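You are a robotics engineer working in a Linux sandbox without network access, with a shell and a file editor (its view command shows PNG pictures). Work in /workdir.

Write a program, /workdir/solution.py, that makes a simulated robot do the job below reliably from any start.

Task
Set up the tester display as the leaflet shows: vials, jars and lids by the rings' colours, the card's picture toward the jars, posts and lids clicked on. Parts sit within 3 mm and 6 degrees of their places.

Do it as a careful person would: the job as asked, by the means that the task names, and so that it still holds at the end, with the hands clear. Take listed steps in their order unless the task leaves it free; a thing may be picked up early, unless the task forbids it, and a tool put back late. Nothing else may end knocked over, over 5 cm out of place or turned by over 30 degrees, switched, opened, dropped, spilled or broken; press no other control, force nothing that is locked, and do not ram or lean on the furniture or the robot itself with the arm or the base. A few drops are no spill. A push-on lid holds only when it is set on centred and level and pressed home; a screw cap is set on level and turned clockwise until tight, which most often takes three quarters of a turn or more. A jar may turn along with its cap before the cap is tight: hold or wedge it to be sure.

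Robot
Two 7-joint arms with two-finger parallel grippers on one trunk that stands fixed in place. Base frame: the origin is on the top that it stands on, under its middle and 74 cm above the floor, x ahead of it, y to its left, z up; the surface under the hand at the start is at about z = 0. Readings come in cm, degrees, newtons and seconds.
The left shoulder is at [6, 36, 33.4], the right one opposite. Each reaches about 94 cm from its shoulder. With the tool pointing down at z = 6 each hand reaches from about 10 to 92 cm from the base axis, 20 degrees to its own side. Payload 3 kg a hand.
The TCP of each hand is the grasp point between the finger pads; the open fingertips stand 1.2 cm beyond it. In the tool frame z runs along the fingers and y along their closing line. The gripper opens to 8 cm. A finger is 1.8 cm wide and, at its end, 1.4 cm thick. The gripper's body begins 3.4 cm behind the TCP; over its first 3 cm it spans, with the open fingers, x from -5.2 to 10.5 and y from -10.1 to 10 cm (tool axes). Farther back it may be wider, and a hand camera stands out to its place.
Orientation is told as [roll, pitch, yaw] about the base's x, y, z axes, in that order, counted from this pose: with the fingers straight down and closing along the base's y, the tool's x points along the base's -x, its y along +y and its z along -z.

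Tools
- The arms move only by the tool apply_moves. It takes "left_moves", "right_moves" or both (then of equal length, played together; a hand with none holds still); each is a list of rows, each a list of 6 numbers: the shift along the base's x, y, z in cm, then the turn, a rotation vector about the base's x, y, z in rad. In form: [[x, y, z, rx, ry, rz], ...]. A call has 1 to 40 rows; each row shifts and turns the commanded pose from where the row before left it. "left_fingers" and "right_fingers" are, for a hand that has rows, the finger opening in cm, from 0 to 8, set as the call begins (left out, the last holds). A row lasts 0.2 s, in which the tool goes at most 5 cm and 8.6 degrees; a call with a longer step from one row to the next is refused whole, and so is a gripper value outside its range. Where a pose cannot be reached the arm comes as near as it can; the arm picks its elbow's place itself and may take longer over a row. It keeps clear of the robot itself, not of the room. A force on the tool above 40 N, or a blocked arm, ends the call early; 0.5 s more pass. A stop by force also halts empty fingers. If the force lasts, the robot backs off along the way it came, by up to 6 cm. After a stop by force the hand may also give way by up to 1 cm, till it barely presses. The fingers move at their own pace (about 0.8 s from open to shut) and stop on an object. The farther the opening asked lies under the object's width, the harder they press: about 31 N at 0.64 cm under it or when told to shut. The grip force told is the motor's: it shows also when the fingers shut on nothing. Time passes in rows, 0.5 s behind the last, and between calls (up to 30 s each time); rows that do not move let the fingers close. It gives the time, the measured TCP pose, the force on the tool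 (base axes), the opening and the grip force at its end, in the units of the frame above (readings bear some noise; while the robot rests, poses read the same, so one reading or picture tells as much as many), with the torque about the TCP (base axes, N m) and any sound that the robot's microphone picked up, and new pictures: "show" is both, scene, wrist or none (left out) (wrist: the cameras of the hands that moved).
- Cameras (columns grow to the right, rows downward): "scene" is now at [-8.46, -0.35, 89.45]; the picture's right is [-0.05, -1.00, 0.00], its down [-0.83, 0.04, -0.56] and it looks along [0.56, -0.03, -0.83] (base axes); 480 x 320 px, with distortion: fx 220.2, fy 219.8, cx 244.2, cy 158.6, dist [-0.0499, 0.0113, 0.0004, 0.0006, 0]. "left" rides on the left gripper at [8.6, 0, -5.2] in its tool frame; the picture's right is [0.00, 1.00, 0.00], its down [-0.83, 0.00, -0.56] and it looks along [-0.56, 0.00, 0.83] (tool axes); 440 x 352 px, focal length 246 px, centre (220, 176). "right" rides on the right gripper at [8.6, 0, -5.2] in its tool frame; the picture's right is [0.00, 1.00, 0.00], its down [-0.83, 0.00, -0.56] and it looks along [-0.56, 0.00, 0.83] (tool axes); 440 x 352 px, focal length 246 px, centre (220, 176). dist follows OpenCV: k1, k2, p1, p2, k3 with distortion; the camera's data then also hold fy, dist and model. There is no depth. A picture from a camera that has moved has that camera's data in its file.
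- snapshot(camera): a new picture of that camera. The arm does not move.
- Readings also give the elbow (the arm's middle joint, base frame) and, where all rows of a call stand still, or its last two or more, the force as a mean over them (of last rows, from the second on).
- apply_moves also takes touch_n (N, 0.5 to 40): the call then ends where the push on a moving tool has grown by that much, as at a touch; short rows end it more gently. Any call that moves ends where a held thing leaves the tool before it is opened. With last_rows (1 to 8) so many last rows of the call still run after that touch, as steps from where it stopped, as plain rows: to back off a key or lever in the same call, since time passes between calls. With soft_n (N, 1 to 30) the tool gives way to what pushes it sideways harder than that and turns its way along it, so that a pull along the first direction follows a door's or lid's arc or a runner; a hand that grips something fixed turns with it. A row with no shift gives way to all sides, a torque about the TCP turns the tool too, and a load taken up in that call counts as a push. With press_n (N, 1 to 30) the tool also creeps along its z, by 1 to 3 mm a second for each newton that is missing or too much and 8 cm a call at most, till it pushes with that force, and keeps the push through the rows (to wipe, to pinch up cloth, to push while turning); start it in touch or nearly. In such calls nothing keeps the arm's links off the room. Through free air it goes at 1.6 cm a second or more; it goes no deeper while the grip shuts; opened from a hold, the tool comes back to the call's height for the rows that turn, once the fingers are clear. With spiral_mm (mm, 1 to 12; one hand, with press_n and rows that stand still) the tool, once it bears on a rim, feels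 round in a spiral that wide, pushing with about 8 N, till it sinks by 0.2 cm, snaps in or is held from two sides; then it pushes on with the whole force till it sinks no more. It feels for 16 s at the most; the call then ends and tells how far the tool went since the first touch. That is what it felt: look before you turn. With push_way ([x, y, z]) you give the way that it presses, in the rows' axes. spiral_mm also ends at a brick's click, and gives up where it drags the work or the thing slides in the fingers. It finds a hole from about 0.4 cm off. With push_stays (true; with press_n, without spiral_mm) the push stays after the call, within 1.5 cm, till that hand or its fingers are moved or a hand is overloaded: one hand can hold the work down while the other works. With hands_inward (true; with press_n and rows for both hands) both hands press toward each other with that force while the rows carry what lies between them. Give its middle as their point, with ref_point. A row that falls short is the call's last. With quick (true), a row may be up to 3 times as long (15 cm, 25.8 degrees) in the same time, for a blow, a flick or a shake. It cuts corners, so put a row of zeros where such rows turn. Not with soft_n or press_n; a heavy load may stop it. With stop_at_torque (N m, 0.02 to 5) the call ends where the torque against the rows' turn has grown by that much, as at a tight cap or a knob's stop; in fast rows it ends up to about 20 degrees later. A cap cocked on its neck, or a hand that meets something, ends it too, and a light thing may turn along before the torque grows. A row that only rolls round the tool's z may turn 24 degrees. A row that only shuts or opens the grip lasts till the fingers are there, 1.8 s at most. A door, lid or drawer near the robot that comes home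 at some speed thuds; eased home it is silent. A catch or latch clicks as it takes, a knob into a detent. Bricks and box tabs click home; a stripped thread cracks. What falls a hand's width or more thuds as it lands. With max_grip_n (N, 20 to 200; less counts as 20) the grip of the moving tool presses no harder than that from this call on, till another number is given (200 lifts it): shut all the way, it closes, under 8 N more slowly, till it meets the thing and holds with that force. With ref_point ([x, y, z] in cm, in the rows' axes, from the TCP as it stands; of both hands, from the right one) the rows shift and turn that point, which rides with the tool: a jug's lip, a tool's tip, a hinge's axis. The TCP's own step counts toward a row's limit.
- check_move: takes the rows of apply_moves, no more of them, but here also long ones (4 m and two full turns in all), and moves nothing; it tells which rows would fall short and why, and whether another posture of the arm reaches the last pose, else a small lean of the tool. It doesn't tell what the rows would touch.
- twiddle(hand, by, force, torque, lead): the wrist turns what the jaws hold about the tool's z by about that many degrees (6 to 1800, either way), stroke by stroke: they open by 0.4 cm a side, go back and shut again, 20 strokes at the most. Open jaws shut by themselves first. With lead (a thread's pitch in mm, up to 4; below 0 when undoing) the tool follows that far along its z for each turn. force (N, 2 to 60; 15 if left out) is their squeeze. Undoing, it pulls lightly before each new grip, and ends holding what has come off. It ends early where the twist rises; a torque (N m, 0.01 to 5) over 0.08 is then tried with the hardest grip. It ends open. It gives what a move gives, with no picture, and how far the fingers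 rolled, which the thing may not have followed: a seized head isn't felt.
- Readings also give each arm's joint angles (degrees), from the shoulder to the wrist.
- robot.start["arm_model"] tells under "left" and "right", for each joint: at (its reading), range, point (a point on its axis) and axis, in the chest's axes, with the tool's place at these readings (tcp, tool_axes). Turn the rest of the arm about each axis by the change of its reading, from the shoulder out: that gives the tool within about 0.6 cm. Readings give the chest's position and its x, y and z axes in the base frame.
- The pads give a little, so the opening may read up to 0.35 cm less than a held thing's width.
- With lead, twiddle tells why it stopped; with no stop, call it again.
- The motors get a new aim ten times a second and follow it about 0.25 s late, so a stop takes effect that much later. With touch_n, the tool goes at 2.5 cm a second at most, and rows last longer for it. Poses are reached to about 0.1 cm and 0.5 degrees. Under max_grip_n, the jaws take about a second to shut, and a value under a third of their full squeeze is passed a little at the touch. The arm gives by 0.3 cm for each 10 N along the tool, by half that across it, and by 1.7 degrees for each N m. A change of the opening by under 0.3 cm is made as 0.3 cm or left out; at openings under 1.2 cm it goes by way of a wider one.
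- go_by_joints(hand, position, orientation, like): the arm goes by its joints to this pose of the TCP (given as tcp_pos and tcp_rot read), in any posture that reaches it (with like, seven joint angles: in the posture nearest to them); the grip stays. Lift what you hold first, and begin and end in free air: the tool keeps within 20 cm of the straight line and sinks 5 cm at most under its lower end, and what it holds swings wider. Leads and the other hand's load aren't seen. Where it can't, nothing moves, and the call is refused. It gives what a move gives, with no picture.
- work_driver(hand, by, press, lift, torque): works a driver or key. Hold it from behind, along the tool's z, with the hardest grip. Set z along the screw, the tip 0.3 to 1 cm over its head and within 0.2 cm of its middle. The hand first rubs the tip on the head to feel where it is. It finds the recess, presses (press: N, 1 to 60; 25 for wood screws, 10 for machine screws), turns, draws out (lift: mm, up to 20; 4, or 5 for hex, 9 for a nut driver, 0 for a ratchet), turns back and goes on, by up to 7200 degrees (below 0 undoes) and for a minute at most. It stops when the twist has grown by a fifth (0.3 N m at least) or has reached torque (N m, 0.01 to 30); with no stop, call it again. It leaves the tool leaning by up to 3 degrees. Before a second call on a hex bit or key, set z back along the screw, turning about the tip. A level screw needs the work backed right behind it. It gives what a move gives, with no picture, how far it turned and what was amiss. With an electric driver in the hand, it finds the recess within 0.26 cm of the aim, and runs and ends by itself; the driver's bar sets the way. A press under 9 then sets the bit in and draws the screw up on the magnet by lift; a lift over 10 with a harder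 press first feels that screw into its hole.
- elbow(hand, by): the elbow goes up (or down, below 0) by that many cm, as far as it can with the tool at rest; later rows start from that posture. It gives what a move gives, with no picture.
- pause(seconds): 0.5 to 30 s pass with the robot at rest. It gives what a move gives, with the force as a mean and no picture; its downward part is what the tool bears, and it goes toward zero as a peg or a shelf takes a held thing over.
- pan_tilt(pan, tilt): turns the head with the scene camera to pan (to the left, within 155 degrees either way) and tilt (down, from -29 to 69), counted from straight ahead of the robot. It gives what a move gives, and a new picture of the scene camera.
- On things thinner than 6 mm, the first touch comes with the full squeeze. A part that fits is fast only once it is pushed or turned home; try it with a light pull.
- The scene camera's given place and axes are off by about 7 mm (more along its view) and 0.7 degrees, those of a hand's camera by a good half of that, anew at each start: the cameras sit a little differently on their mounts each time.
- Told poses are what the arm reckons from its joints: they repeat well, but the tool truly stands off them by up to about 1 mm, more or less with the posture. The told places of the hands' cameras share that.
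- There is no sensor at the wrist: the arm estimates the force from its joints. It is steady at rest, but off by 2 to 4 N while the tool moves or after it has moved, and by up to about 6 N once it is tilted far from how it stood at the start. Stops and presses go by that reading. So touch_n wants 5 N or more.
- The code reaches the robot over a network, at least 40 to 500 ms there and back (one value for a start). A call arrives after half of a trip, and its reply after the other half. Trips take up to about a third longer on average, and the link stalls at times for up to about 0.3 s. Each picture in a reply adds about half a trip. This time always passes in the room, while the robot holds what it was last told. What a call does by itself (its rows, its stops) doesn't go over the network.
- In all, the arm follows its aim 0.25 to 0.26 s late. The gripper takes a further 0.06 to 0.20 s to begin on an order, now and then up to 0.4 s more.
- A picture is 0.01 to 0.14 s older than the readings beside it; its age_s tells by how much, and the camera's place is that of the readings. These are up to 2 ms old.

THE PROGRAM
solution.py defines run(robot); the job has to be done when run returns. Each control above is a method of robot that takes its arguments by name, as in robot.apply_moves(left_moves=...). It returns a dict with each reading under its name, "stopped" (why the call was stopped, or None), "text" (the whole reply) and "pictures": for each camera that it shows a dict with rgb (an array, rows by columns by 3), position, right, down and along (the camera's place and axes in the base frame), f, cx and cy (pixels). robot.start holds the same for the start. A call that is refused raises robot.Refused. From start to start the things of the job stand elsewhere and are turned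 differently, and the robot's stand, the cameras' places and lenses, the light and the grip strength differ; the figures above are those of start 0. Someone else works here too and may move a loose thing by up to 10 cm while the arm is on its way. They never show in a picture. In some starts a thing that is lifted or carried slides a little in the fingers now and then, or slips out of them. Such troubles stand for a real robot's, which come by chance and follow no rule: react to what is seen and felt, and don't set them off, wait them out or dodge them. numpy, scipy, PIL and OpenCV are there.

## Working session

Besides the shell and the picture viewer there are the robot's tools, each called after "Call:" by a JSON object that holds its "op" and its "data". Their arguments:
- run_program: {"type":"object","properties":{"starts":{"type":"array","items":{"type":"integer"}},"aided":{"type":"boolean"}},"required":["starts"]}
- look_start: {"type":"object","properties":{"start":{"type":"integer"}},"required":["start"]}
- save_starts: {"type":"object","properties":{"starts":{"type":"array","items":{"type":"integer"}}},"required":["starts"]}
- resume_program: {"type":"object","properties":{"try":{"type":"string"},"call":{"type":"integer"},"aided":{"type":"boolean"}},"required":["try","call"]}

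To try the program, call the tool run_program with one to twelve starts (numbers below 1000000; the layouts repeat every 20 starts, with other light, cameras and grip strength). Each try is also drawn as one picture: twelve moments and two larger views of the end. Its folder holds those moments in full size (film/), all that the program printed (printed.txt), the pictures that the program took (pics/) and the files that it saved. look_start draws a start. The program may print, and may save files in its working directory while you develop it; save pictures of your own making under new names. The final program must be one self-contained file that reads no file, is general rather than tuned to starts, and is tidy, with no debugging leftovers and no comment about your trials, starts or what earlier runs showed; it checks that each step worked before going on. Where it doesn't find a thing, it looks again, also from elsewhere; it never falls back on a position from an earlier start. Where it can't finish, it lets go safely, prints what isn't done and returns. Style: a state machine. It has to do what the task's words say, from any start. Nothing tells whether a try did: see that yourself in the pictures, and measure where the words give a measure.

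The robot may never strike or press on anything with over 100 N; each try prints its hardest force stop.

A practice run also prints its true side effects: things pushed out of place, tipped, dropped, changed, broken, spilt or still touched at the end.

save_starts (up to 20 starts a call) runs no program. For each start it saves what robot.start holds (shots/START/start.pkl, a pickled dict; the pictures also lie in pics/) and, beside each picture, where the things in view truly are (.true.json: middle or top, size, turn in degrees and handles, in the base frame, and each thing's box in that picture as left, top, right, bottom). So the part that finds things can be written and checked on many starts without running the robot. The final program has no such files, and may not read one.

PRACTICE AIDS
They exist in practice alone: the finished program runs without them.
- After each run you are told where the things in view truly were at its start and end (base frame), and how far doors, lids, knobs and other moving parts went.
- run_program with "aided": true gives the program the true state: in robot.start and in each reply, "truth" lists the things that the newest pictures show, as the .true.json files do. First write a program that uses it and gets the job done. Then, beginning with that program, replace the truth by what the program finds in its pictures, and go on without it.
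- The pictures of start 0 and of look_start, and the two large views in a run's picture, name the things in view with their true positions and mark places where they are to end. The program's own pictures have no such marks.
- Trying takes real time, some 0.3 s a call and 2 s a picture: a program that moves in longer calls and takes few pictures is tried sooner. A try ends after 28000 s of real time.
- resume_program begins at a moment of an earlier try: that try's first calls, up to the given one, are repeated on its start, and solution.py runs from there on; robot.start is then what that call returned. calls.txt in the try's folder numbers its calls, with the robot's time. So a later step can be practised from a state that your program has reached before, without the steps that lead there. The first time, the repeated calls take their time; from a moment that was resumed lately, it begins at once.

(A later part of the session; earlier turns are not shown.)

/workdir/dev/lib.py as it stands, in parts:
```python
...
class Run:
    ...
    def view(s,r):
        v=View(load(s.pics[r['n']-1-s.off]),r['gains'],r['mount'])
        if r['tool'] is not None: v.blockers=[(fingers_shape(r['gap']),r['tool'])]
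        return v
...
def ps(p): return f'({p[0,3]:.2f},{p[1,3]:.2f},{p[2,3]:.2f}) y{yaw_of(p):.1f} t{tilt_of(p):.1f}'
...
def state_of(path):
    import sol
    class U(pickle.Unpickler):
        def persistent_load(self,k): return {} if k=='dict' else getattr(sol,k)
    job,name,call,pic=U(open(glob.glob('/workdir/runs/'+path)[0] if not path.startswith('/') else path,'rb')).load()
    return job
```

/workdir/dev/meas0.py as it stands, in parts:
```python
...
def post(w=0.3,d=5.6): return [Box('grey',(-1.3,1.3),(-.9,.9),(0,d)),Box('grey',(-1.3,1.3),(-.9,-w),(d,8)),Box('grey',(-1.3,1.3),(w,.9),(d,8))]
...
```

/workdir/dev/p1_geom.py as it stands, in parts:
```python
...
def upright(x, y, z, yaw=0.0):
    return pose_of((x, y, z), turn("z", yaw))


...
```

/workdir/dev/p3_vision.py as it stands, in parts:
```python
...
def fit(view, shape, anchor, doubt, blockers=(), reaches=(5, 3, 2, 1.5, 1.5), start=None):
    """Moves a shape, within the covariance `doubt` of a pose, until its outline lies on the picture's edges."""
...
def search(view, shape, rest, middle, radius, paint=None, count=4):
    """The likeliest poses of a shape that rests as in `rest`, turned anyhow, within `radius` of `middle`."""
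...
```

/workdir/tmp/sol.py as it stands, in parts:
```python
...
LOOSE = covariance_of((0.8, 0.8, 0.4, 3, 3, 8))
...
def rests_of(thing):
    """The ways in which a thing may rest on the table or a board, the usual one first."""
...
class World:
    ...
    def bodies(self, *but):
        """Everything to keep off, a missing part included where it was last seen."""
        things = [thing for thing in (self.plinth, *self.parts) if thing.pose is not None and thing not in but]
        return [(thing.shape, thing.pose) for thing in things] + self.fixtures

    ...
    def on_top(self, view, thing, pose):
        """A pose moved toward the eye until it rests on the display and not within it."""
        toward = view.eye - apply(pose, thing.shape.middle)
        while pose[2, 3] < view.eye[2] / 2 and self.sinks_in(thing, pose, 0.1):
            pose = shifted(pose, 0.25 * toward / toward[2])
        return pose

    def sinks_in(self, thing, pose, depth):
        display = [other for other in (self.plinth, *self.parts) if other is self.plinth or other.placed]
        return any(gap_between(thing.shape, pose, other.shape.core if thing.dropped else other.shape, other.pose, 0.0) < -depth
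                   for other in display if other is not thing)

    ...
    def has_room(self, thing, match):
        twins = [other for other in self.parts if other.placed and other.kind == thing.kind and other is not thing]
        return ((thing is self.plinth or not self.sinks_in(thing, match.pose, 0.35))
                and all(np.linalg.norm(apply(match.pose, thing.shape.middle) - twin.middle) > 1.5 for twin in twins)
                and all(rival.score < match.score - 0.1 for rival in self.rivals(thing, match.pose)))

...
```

```bash
cd /workdir/dev && python3 - <<'E'
from lib import *
R=Run('046_start2'); r=R.rec[0]; v=R.view(r)
im=cv2.resize((np.sqrt(v.linear)*255).astype(np.uint8)[:,:,::-1],None,fx=2,fy=2,interpolation=cv2.INTER_CUBIC)
cv2.imwrite('/workdir/tmp/a.png',im)
job=state_of('046_start2/state_0144.pkl'); w=job.world; post=[p for p in w.parts if p.kind=='post' and not p.placed][0]
true=upright(54.9,-1.7,1.4,75)
m=fit(v,post.shape,true,LOOSE,w.bodies(post),reaches=(7,4,3,2,1.5)); print(m.quality,m.in_view,m.score,ps(m.pose), w.has_room(post,m), w.sinks_in(post,m.pose,0.35))
for rest in rests_of(post)[:1]:
    for p in search(v,post.shape,rest,post.middle*[1,1,0],27.0,None,8):
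        p2=w.on_top(v,post,p); m=fit(v,post.shape,p2,LOOSE,w.bodies(post),reaches=(7,4,3,2,1.5)); print(ps(p),'|',ps(p2),'|',round(m.score,2),ps(m.pose))
E
```

```text
0.8168544566574197 1.0 0.8168544566574197 (54.79,-1.43,0.97) y74.9 t0.4 False True
(36.38,-19.54,0.30) y83.1 t0.0 | (36.38,-19.54,0.30) y83.1 t0.0 | 0.54 (35.90,-19.41,0.61) y89.1 t4.1
(36.38,-21.69,0.30) y83.1 t0.0 | (36.38,-21.69,0.30) y83.1 t0.0 | 0.52 (35.58,-21.23,0.44) y87.1 t6.7
(38.96,-22.12,0.30) y83.1 t0.0 | (38.96,-22.12,0.30) y83.1 t0.0 | 0.54 (39.66,-22.03,-0.02) y83.1 t7.2
(47.13,-18.25,0.30) y110.8 t0.0 | (47.13,-18.25,0.30) y110.8 t0.0 | 0.3 (47.17,-18.19,0.10) y117.4 t1.7
(54.44,-1.47,0.30) y83.1 t0.0 | (54.49,-1.90,1.55) y83.1 t0.0 | 0.81 (54.79,-1.46,1.08) y75.1 t0.3
(37.67,-22.12,0.30) y96.9 t0.0 | (37.67,-22.12,0.30) y96.9 t0.0 | 0.46 (37.55,-21.91,0.32) y89.4 t1.3
(52.29,20.46,0.30) y27.7 t0.0 | (52.29,20.46,0.30) y27.7 t0.0 | 0.23 (51.81,20.51,0.22) y22.8 t5.3
(46.70,19.60,0.30) y41.5 t0.0 | (46.70,19.60,0.30) y41.5 t0.0 | 0.26 (46.06,19.62,0.28) y33.0 t4.8
```

View /workdir/tmp/a.png

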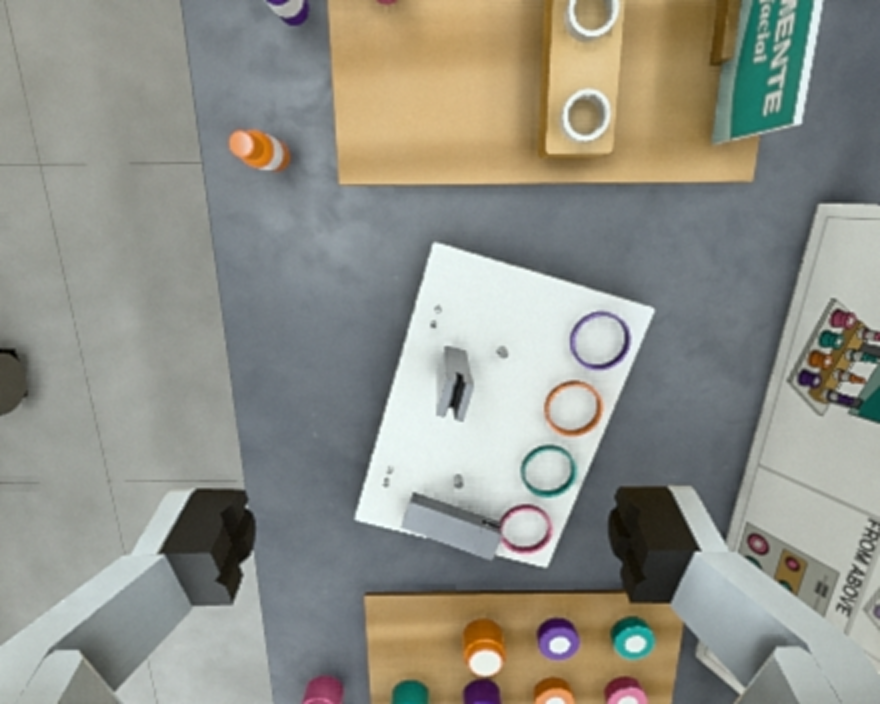

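```bash
cd /workdir && awk '/FORCED/{c++} c>=1' runs/045_start13/log.txt | grep -v "match [0-9]* [a-z]* \(vial\|jar\|lid\)\|  plan " | cut -c1-215 | sed -n 1,120p
```

```text
[ 69   162s r 209] FORCED DROP post 11 12
[ 69   162s r 209] !! TROUBLE carry post practice drop
[ 69   162s r 209] == recover post h7.76 off [-0.02  0.05]
[ 70   163s r 209]     apply l 1  [49.09, 6.99, 15.2] [-0.1, 0.1, 11.1] F [-0.5, 0.4, -1.3] g 0.0 J [14, 12, 19, 133, -7, 35, 50] ez 62.6  
[ 71   165s r 214]     apply l 1 {'left_fingers': 0.6} [49.09, 6.99, 15.19] [-0.1, 0.1, 11.1] F [-0.5, 0.4, -1.4] g 0.6 J [14, 12, 19, 133, -7, 35, 50] ez 62.6  
[ 72   168s r 216]     apply l 10  [49.12, 6.99, 34.01] [-0.1, 0.1, 11.2] F [1.7, -0.1, -2.0] g 0.6 J [14, -5, 20, 123, 2, 62, 43] ez 65.61  
[ 72   168s r 216] == choose_part post 
[ 72   168s r 216] == find_parts post 
[ 73   170s r 217]     go_by l 0  [48.43, 6.1, 34.0] [-0.1, 17.9, 60.1] F [0.6, 0.2, 1.8] g 0.6 J [29, -5, 1, 124, 20, 62, 80] ez 65.62  
[ 74   171s r 218]     apply l 2 {'left_fingers': 8.0} [48.49, 6.09, 29.75] [0.0, 17.9, 60.1] F [3.1, 0.9, 1.5] g 8.0 J [29, -2, 1, 127, 22, 57, 78] ez 65.29  
[ 75   171s r 219]     pic 17 left
[ 75   171s r 289]   find 17 post q0.75 v1.00 (49.24,10.27,1.02) y-165.8 t86.4
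[ 75   171s r 291]   find 17 purple vial q0.00 v0.00 
[ 75   171s r 354]   find 17 post q0.75 v1.00 (49.24,10.27,1.02) y-165.8 t86.4
[ 75   171s r 355]   find 17 purple vial q0.00 v0.00 
[ 76   203s r 373]     apply l 2  [48.47, 6.09, 34.02] [0.0, 17.9, 60.1] F [1.0, -0.5, -0.4] g 8.0 J [28, -5, 1, 124, 20, 62, 80] ez 65.61  
[ 77   207s r 375]     go_by l 0  [42.12, 61.2, 41.95] [0.1, 0.0, 35.2] F [0.1, 0.2, -0.8] g 8.0 J [-34, -22, -1, 128, 0, 73, 1] ez 65.8  
[ 78   207s r 376]     pic 18 scene
[ 79   211s r 379]     go_by l 0  [45.3, 24.22, 33.99] [0.0, 18.0, 89.8] F [1.6, 1.3, 1.2] g 8.0 J [9, -26, 1, 146, 21, 59, 89] ez 65.4  
[ 80   212s r 380]     apply l 1 {'left_fingers': 8.0} [45.24, 24.24, 31.26] [0.0, 18.0, 89.8] F [0.9, 1.5, 1.3] g 8.0 J [10, -24, 1, 148, 22, 55, 88] ez 65.61  
[ 81   212s r 380]     pic 19 left
[ 81   212s r 381]   match 19 post q0.99 v1.00 (49.34,10.15,0.70) y13.9 t89.5 d [ 0.09 -0.12 -0.33]
[ 81   212s r 383]   find 19 purple vial q0.00 v0.00 
[ 81   212s r 383] == choose_part post 
[ 81   212s r 384] == size_up post 
[ 82   215s r 386]     apply l 1  [45.2, 24.24, 34.07] [0.0, 18.0, 89.8] F [1.8, 0.6, -0.8] g 8.0 J [9, -26, 1, 146, 21, 59, 89] ez 65.4  
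[ 83   221s r 390]     go_by l 0  [55.34, 15.85, 34.02] [0.1, -8.0, -166.0] F [1.8, -0.8, -1.4] g 8.0 J [24, 1, -3, 115, 5, 71, -147] ez 64.92  
[ 84   223s r 391]     apply l 4 {'left_fingers': 8.0} [55.35, 15.83, 18.62] [0.1, -8.1, -166.0] F [0.5, 0.8, 1.8] g 8.0 J [23, 12, -2, 125, 7, 50, -150] ez 62.62  
[ 85   223s r 392]     pic 20 left
[ 85   223s r 411]   find 20 post q0.80 v1.00 (49.37,10.31,0.96) y-164.4 t86.0
[ 85   223s r 411] == approach post 
[ 86   237s r 420]     apply l 4  [55.32, 15.89, 34.04] [0.1, -8.0, -166.0] F [1.4, -1.7, -0.9] g 8.0 J [22, 1, -1, 115, 5, 71, -147] ez 64.92  
[ 87   240s r 422]     go_by l 0  [47.74, 15.98, 34.08] [2.6, -15.8, -74.9] F [2.3, 0.4, -1.4] g 8.0 J [21, -21, 2, 143, 16, 47, -62] ez 65.9  
[ 88   242s r 423]     apply l 6 {'left_fingers': 8.0} [47.72, 16.03, 12.46] [2.6, -15.8, -75.1] F [2.2, 0.2, 0.7] g 8.0 J [26, 7, 3, 150, 42, 14, -86] ez 63.81  
[ 89   242s r 424]     pic 21 left
[ 89   242s r 425]   match 21 post q0.80 v1.00 (49.28,10.26,0.83) y14.3 t84.3 d [-0.09 -0.04 -0.13]
[ 90   245s r 427]     apply l 6 {'left_fingers': 3.9000000000000004} [47.8, 16.0, 4.75] [1.9, -14.6, -76.1] F [-0.1, 3.3, 1.4] g 3.88 J [22, 22, 9, 143, 58, 7, -103] ez 59.79  
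[ 91   245s r 428]     pic 22 left
[ 91   245s r 429]   match 22 post q0.83 v0.96 (49.32,10.23,0.98) y14.3 t85.0 d [ 0.03 -0.05  0.11]
[ 91   245s r 429] == grasp post 
[ 92   248s r 430]     apply l 6 {'touch_n': 9} [47.85, 16.03, 2.28] [1.8, -14.6, -76.0] F [2.4, 1.6, 2.6] g 3.88 J [18, 27, 13, 141, 63, 4, -109] ez 57.98  
[ 93   249s r 432]     apply l 1 {'left_fingers': 0.0} [47.85, 16.02, 2.28] [1.8, -14.7, -76.0] F [2.5, 1.6, 2.6] g 2.56 J [18, 27, 13, 141, 63, 4, -109] ez 58.1  
[ 94   250s r 434]     apply l 3  [47.75, 16.06, 5.16] [1.8, -14.6, -76.0] F [0.8, 1.5, -0.1] g 2.56 J [22, 21, 8, 144, 56, 8, -102] ez 60.12  
[ 94   250s r 434] == carry post 
[ 95   252s r 436]     apply l 3  [47.71, 16.1, 11.38] [1.8, -14.6, -76.0] F [1.4, 0.5, -1.5] g 2.56 J [28, 9, 0, 149, 41, 15, -86] ez 63.28  
[ 96   255s r 441]     apply l 12  [49.16, 6.2, 11.45] [0.5, 69.9, -78.4] F [1.6, -1.0, -1.9] g 2.56 J [60, 53, -17, 83, -22, 106, -30] ez 46.11  
[ 96   255s r 441] == align post 
[ 97   255s r 441]     pic 23 left
[ 97   255s r 451]   match 23 plinth q0.95 v0.08 (57.51,1.33,-0.02) y11.4 t0.0 d [ 0.25  0.04 -0.01]
[ 98   261s r 458]     apply l 1  [49.13, 6.21, 13.46] [0.0, 70.0, -78.8] F [3.2, -1.4, -3.6] g 2.56 J [61, 51, -17, 83, -23, 108, -31] ez 47.19  
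[ 99   264s r 463]     apply l 9  [49.12, 6.3, 13.49] [0.0, 0.0, -78.9] F [1.9, 1.1, 0.6] g 2.56 J [45, 14, -10, 133, 4, 33, -48] ez 62.01  
[100   266s r 465]     apply l 5 {'touch_n': 15} [49.14, 6.28, 11.46] [0.0, 0.1, -78.9] F [1.0, 1.1, 1.2] g 2.56 J [44, 17, -9, 133, 5, 30, -48] ez 61.21  
[101   266s r 465]     pic 24 left
[101   266s r 481]   held post q0.99 v0.93 meas [ 0.32  0.05  1.5  -0.03 11.15  0.09] sd [0.13 0.1  0.14 0.66 1.04 0.7 ] used [ 0.32  0.05  1.5  -0.03 11.15  0.09]
[101   266s r 481]   match 24 plinth q0.97 v0.62 (57.45,1.39,0.05) y11.2 t0.2 d [0.19 0.1  0.05]
[102   272s r 488]     apply l 1  [49.12, 6.3, 14.2] [-0.1, 0.1, -79.0] F [0.4, -1.1, -1.0] g 2.56 J [44, 14, -10, 133, 4, 34, -47] ez 62.2  
[103   275s r 491]     apply l 8  [49.23, 6.02, 14.2] [-0.1, 59.1, -78.8] F [1.8, -1.7, -1.9] g 2.56 J [59, 43, -16, 91, -20, 98, -30] ez 51.19  
[104   277s r 495]     apply l 9 {'touch_n': 15} [49.28, 6.03, 9.82] [-0.2, 59.0, -78.9] F [2.4, -2.0, 0.1] g 2.56 J [58, 47, -15, 90, -20, 94, -28] ez 49.01  
[105   277s r 495]     pic 25 left
[105   277s r 501]   match 25 plinth q0.97 v0.08 (57.46,1.35,0.00) y11.5 t0.0 d [ 0.01 -0.04 -0.04]
[105   277s r 501] == insert post 
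[106   283s r 507]     apply l 1  [49.29, 6.01, 9.37] [-0.2, 59.0, -78.9] F [0.8, -2.1, -0.2] g 2.56 J [58, 48, -15, 90, -20, 94, -28] ez 48.71  
[107   284s r 508]     apply l 1  [49.28, 6.03, 9.28] [-0.2, 59.0, -78.9] F [1.3, -1.3, -0.4] g 2.56 J [58, 48, -15, 90, -20, 94, -28] ez 48.62  
[108   286s r 511]     apply l 7 {'touch_n': 7.0} [49.35, 5.96, 7.76] [-0.2, 59.0, -78.9] F [2.7, -1.7, -1.5] g 2.56 J [58, 50, -15, 89, -19, 93, -28] ez 47.69  
[108   286s r 511] == press post h-0.23 off [-0.03  0.02]
[109   288s r 514]     apply l 6 {'press_n': 11, 'push_way': [0, 0, -1]} [49.35, 5.94, 7.64] [-0.2, 59.1, -78.8] F [-0.1, -2.0, 10.8] g 2.56 J [58, 50, -15, 89, -19, 93, -28] ez 47.47  
[110   290s r 516]     apply l 6 {'press_n': 17, 'push_way': [0, 0, -1]} [49.36, 5.92, 7.64] [-0.1, 59.3, -78.7] F [-1.5, -1.4, 16.9] g 2.56 J [58, 50, -15, 89, -19, 94, -28] ez 47.39  
[111   292s r 519]     apply l 6 {'press_n': 22, 'push_way': [0, 0, -1]} [49.36, 5.89, 7.64] [0.0, 59.5, -78.6] F [-3.4, -0.2, 22.3] g 2.56 J [58, 50, -14, 88, -19, 94, -28] ez 47.31  
[112   294s r 522]     apply l 6 {'press_n': 27, 'push_way': [0, 0, -1]} [49.38, 5.75, 7.6] [0.1, 59.5, -78.5] F [-5.1, -0.9, 27.2] g 2.56 J [58, 51, -14, 88, -19, 94, -28] ez 47.31  
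[113   296s r 525]     apply l 6 {'press_n': 30, 'push_way': [0, 0, -1]} [49.38, 5.72, 7.59] [0.3, 59.4, -78.4] F [-3.4, -1.2, 29.7] g 2.56 J [58, 51, -14, 88, -19, 94, -28] ez 47.29  
[114   298s r 527]     apply l 4 {'press_n': 2, 'push_way': [0, 0, -1]} [49.31, 5.94, 7.6] [-0.2, 58.9, -78.9] F [0.6, -2.4, 0.9] g 2.56 J [57, 50, -14, 89, -19, 93, -28] ez 47.7  
[114   298s r 527] !! TROUBLE press post it does not click
[114   298s r 527] == recover post h-0.39 off [-0.06 -0.02]
[115   299s r 529]     apply l 1  [49.32, 5.94, 7.6] [-0.2, 58.9, -78.9] F [0.6, -2.3, 0.9] g 2.56 J [57, 50, -14, 89, -19, 93, -28] ez 47.7  
[115   299s r 529] == draw_back post 
[116   302s r 533]     apply l 12  [49.33, 6.0, 18.83] [-0.2, 59.0, -78.9] F [0.3, -1.2, -2.9] g 2.56 J [58, 38, -15, 91, -22, 102, -31] ez 53.2  
[117   302s r 534]     pic 26 left
[117   302s r 550]   held post q0.74 v1.00 meas [ 0.91 -0.09 -0.3  -0.1   6.19 -0.28] sd [0.13 0.11 0.12 0.69 0.95 0.69] used [ 0.91 -0.09 -0.3  -0.1   6.19 -0.28]
[117   302s r 551]   match 26 plinth q0.95 v0.15 (57.43,1.35,0.02) y11.2 t0.1 d [-0.02 -0.04 -0.03]
[117   302s r 551] == carry post 
[118   312s r 564]     apply l 24  [49.09, 7.69, 11.38] [0.1, 53.1, 101.3] F [1.9, 0.6, 3.5] g 2.56 J [51, 18, -25, 139, 108, 48, 32] ez 61.1  
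[118   312s r 564] == align post 
[119   312s r 565]     pic 27 left
[119   312s r 570]   held post q0.75 v0.91 meas [-0.49  0.01  0.64 -0.17  1.33  0.19] sd [0.13 0.1  0.13 0.67 0.96 0.7 ] used [-0.21  0.01  0.29 -0.07  0.65  0.09]
[119   312s r 570]   match 27 plinth q0.98 v0.84 (57.42,1.36,-0.01) y11.3 t0.0 d [-0.03 -0.02 -0.05]
[120   318s r 576]     apply l 5 {'touch_n': 15} [49.07, 7.73, 9.08] [-0.2, 52.1, 101.4] F [1.3, 1.2, 2.1] g 2.56 J [50, 22, -24, 138, 111, 49, 30] ez 60.0  
[121   318s r 577]     pic 28 left
[121   318s r 577]   held post q0.77 v0.89 meas [-0.2   0.02  0.37  0.04  0.66  0.05] sd [0.13 0.1  0.13 0.67 0.96 0.7 ] used [-0.06  0.01  0.12  0.02  0.22  0.02]
[121   318s r 578]   match 28 plinth q0.98 v0.79 (57.44,1.36,0.02) y11.3 t0.1 d [ 0.02 -0.01  0.03]
[121   318s r 578] == insert post 
[122   320s r 583]     apply l 1  [49.06, 7.71, 8.83] [-0.2, 52.1, 101.4] F [1.0, 1.4, 2.4] g 2.56 J [50, 22, -24, 138, 111, 49, 30] ez 59.79  
[123   321s r 584]     apply l 1  [49.07, 7.69, 8.65] [-0.2, 52.1, 101.4] F [0.9, 2.3, 2.5] g 2.56 J [50, 22, -24, 138, 112, 49, 30] ez 59.7  
[124   324s r 587]     apply l 7 {'touch_n': 7.0} [49.04, 7.63, 7.62] [-0.2, 52.1, 101.4] F [1.4, 2.6, 1.1] g 2.56 J [50, 24, -24, 137, 113, 50, 28] ez 59.1 STOP stopped in row 7 (left hand): the force on the tool c
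[124   324s r 587] == press post h-0.00 off [ 0.03 -0.04]
[125   326s r 590]     apply l 6 {'press_n': 11, 'push_way': [0, 0, -1]} [49.05, 7.62, 7.62] [-0.1, 51.8, 101.5] F [2.0, 2.5, 9.8] g 2.56 J [50, 24, -24, 137, 112, 49, 29] ez 59.1  
[126   328s r 593]     apply l 6 {'press_n': 17, 'push_way': [0, 0, -1]} [49.06, 7.61, 7.62] [-0.1, 51.9, 101.5] F [0.1, 3.2, 18.4] g 2.56 J [50, 24, -24, 137, 112, 49, 29] ez 59.1  
[127   329s r 596]     apply l 6 {'press_n': 22, 'push_way': [0, 0, -1]} [49.06, 7.61, 7.61] [-0.3, 52.1, 101.3] F [-0.1, 2.0, 20.8] g 2.56 J [49, 24, -24, 137, 113, 50, 28] ez 59.1  
[128   332s r 599]     apply l 6 {'press_n': 27, 'push_way': [0, 0, -1]} [49.09, 7.55, 7.59] [-0.5, 52.2, 101.1] F [-2.1, 1.8, 25.9] g 2.56 J [49, 24, -24, 137, 113, 50, 28] ez 59.1  
[129   333s r 602]     apply l 6 {'press_n': 30, 'push_way': [0, 0, -1]} [49.14, 7.39, 7.55] [-0.5, 52.4, 101.0] F [-2.2, 0.1, 31.3] g 2.56 J [49, 24, -23, 137, 113, 50, 28] ez 58.99  
[130   335s r 604]     apply l 4 {'press_n': 2, 'push_way': [0, 0, -1]} [49.0, 7.68, 7.53] [-0.2, 51.7, 101.4] F [1.2, 1.4, 2.1] g 2.56 J [49, 24, -23, 137, 112, 49, 29] ez 59.19  
[130   335s r 604] !! TROUBLE press post it does not click
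[130   335s r 604] == recover post h-0.10 off [-0.01  0.05]
[131   336s r 606]     apply l 1  [49.0, 7.67, 7.53] [-0.2, 51.7, 101.4] F [1.2, 1.4, 1.7] g 2.56 J [49, 24, -23, 137, 112, 49, 29] ez 59.19  
[131   336s r 606] == draw_back post 
[132   339s r 610]     apply l 12  [48.99, 7.69, 19.11] [-0.3, 51.7, 101.3] F [1.7, 1.3, 0.3] g 2.56 J [50, 5, -24, 142, 97, 40, 44] ez 64.3  
[133   339s r 611]     pic 29 left
[133   339s r 627]   held post q0.70 v0.88 meas [ -1.17  -0.01  -1.46   0.16 -14.68  -0.03] sd [0.12 0.1  0.13 0.67 0.91 0.7 ] used [ -1.17  -0.01  -1.46   0.16 -14.68  -0.03]
[133   339s r 627]   match 29 plinth q0.95 v0.90 (57.44,1.34,-0.00) y11.3 t0.0 d [-0.01 -0.01 -0.03]
[133   339s r 627] == put_back post 
[134   351s r 644]     apply l 31  [47.8, 15.99, 13.23] [2.1, -14.6, -75.6] F [0.8, -0.4, -0.3] g 2.56 J [39, 6, -12, 149, 38, 17, -83] ez 64.01  
[135   355s r 648]     apply l 13 {'touch_n': 15} [47.75, 16.01, 6.74] [2.1, -14.6, -76.1] F [0.2, 2.3, 1.8] g 2.56 J [36, 18, -5, 144, 60, 12, -103] ez 60.92  
[136   360s r 655]     apply l 23 {'touch_n': 7.0} [47.79, 16.0, 2.25] [2.0, -14.6, -76.1] F [1.5, 2.1, -2.1] g 2.56 J [30, 26, 2, 139, 72, 8, -116] ez 58.11 STOP stopped in row 21 (left hand): the force on the tool
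[137   361s r 657]     apply l 1 {'left_fingers': 3.7} [47.79, 16.0, 2.24] [2.0, -14.6, -76.1] F [1.7, 1.9, -1.8] g 3.76 J [30, 26, 2, 139, 72, 8, -116] ez 58.1  
[138   362s r 658]     apply l 4  [47.74, 16.0, 9.98] [2.1, -14.5, -76.1] F [1.1, 1.9, 0.9] g 3.76 J [38, 12, -9, 147, 49, 14, -93] ez 62.59  
[138   362s r 658] == choose_part post 
[138   362s r 659] == size_up post 
[139   365s r 661]     apply l 7  [47.78, 16.07, 33.98] [2.1, -14.5, -76.0] F [0.5, 0.8, -0.8] g 3.76 J [35, -20, -12, 142, 8, 48, -57] ez 65.8  
[140   368s r 663]     go_by l 0  [55.38, 16.01, 34.03] [0.0, -8.1, -165.6] F [0.0, 1.2, -0.3] g 3.76 J [28, 1, -7, 115, 5, 71, -147] ez 64.88  
[141   370s r 664]     apply l 4 {'left_fingers': 8.0} [55.42, 15.99, 18.87] [0.1, -8.0, -165.6] F [0.6, 1.1, 1.1] g 8.0 J [26, 12, -6, 125, 8, 50, -150] ez 62.6  
[142   370s r 665]     pic 30 left
```

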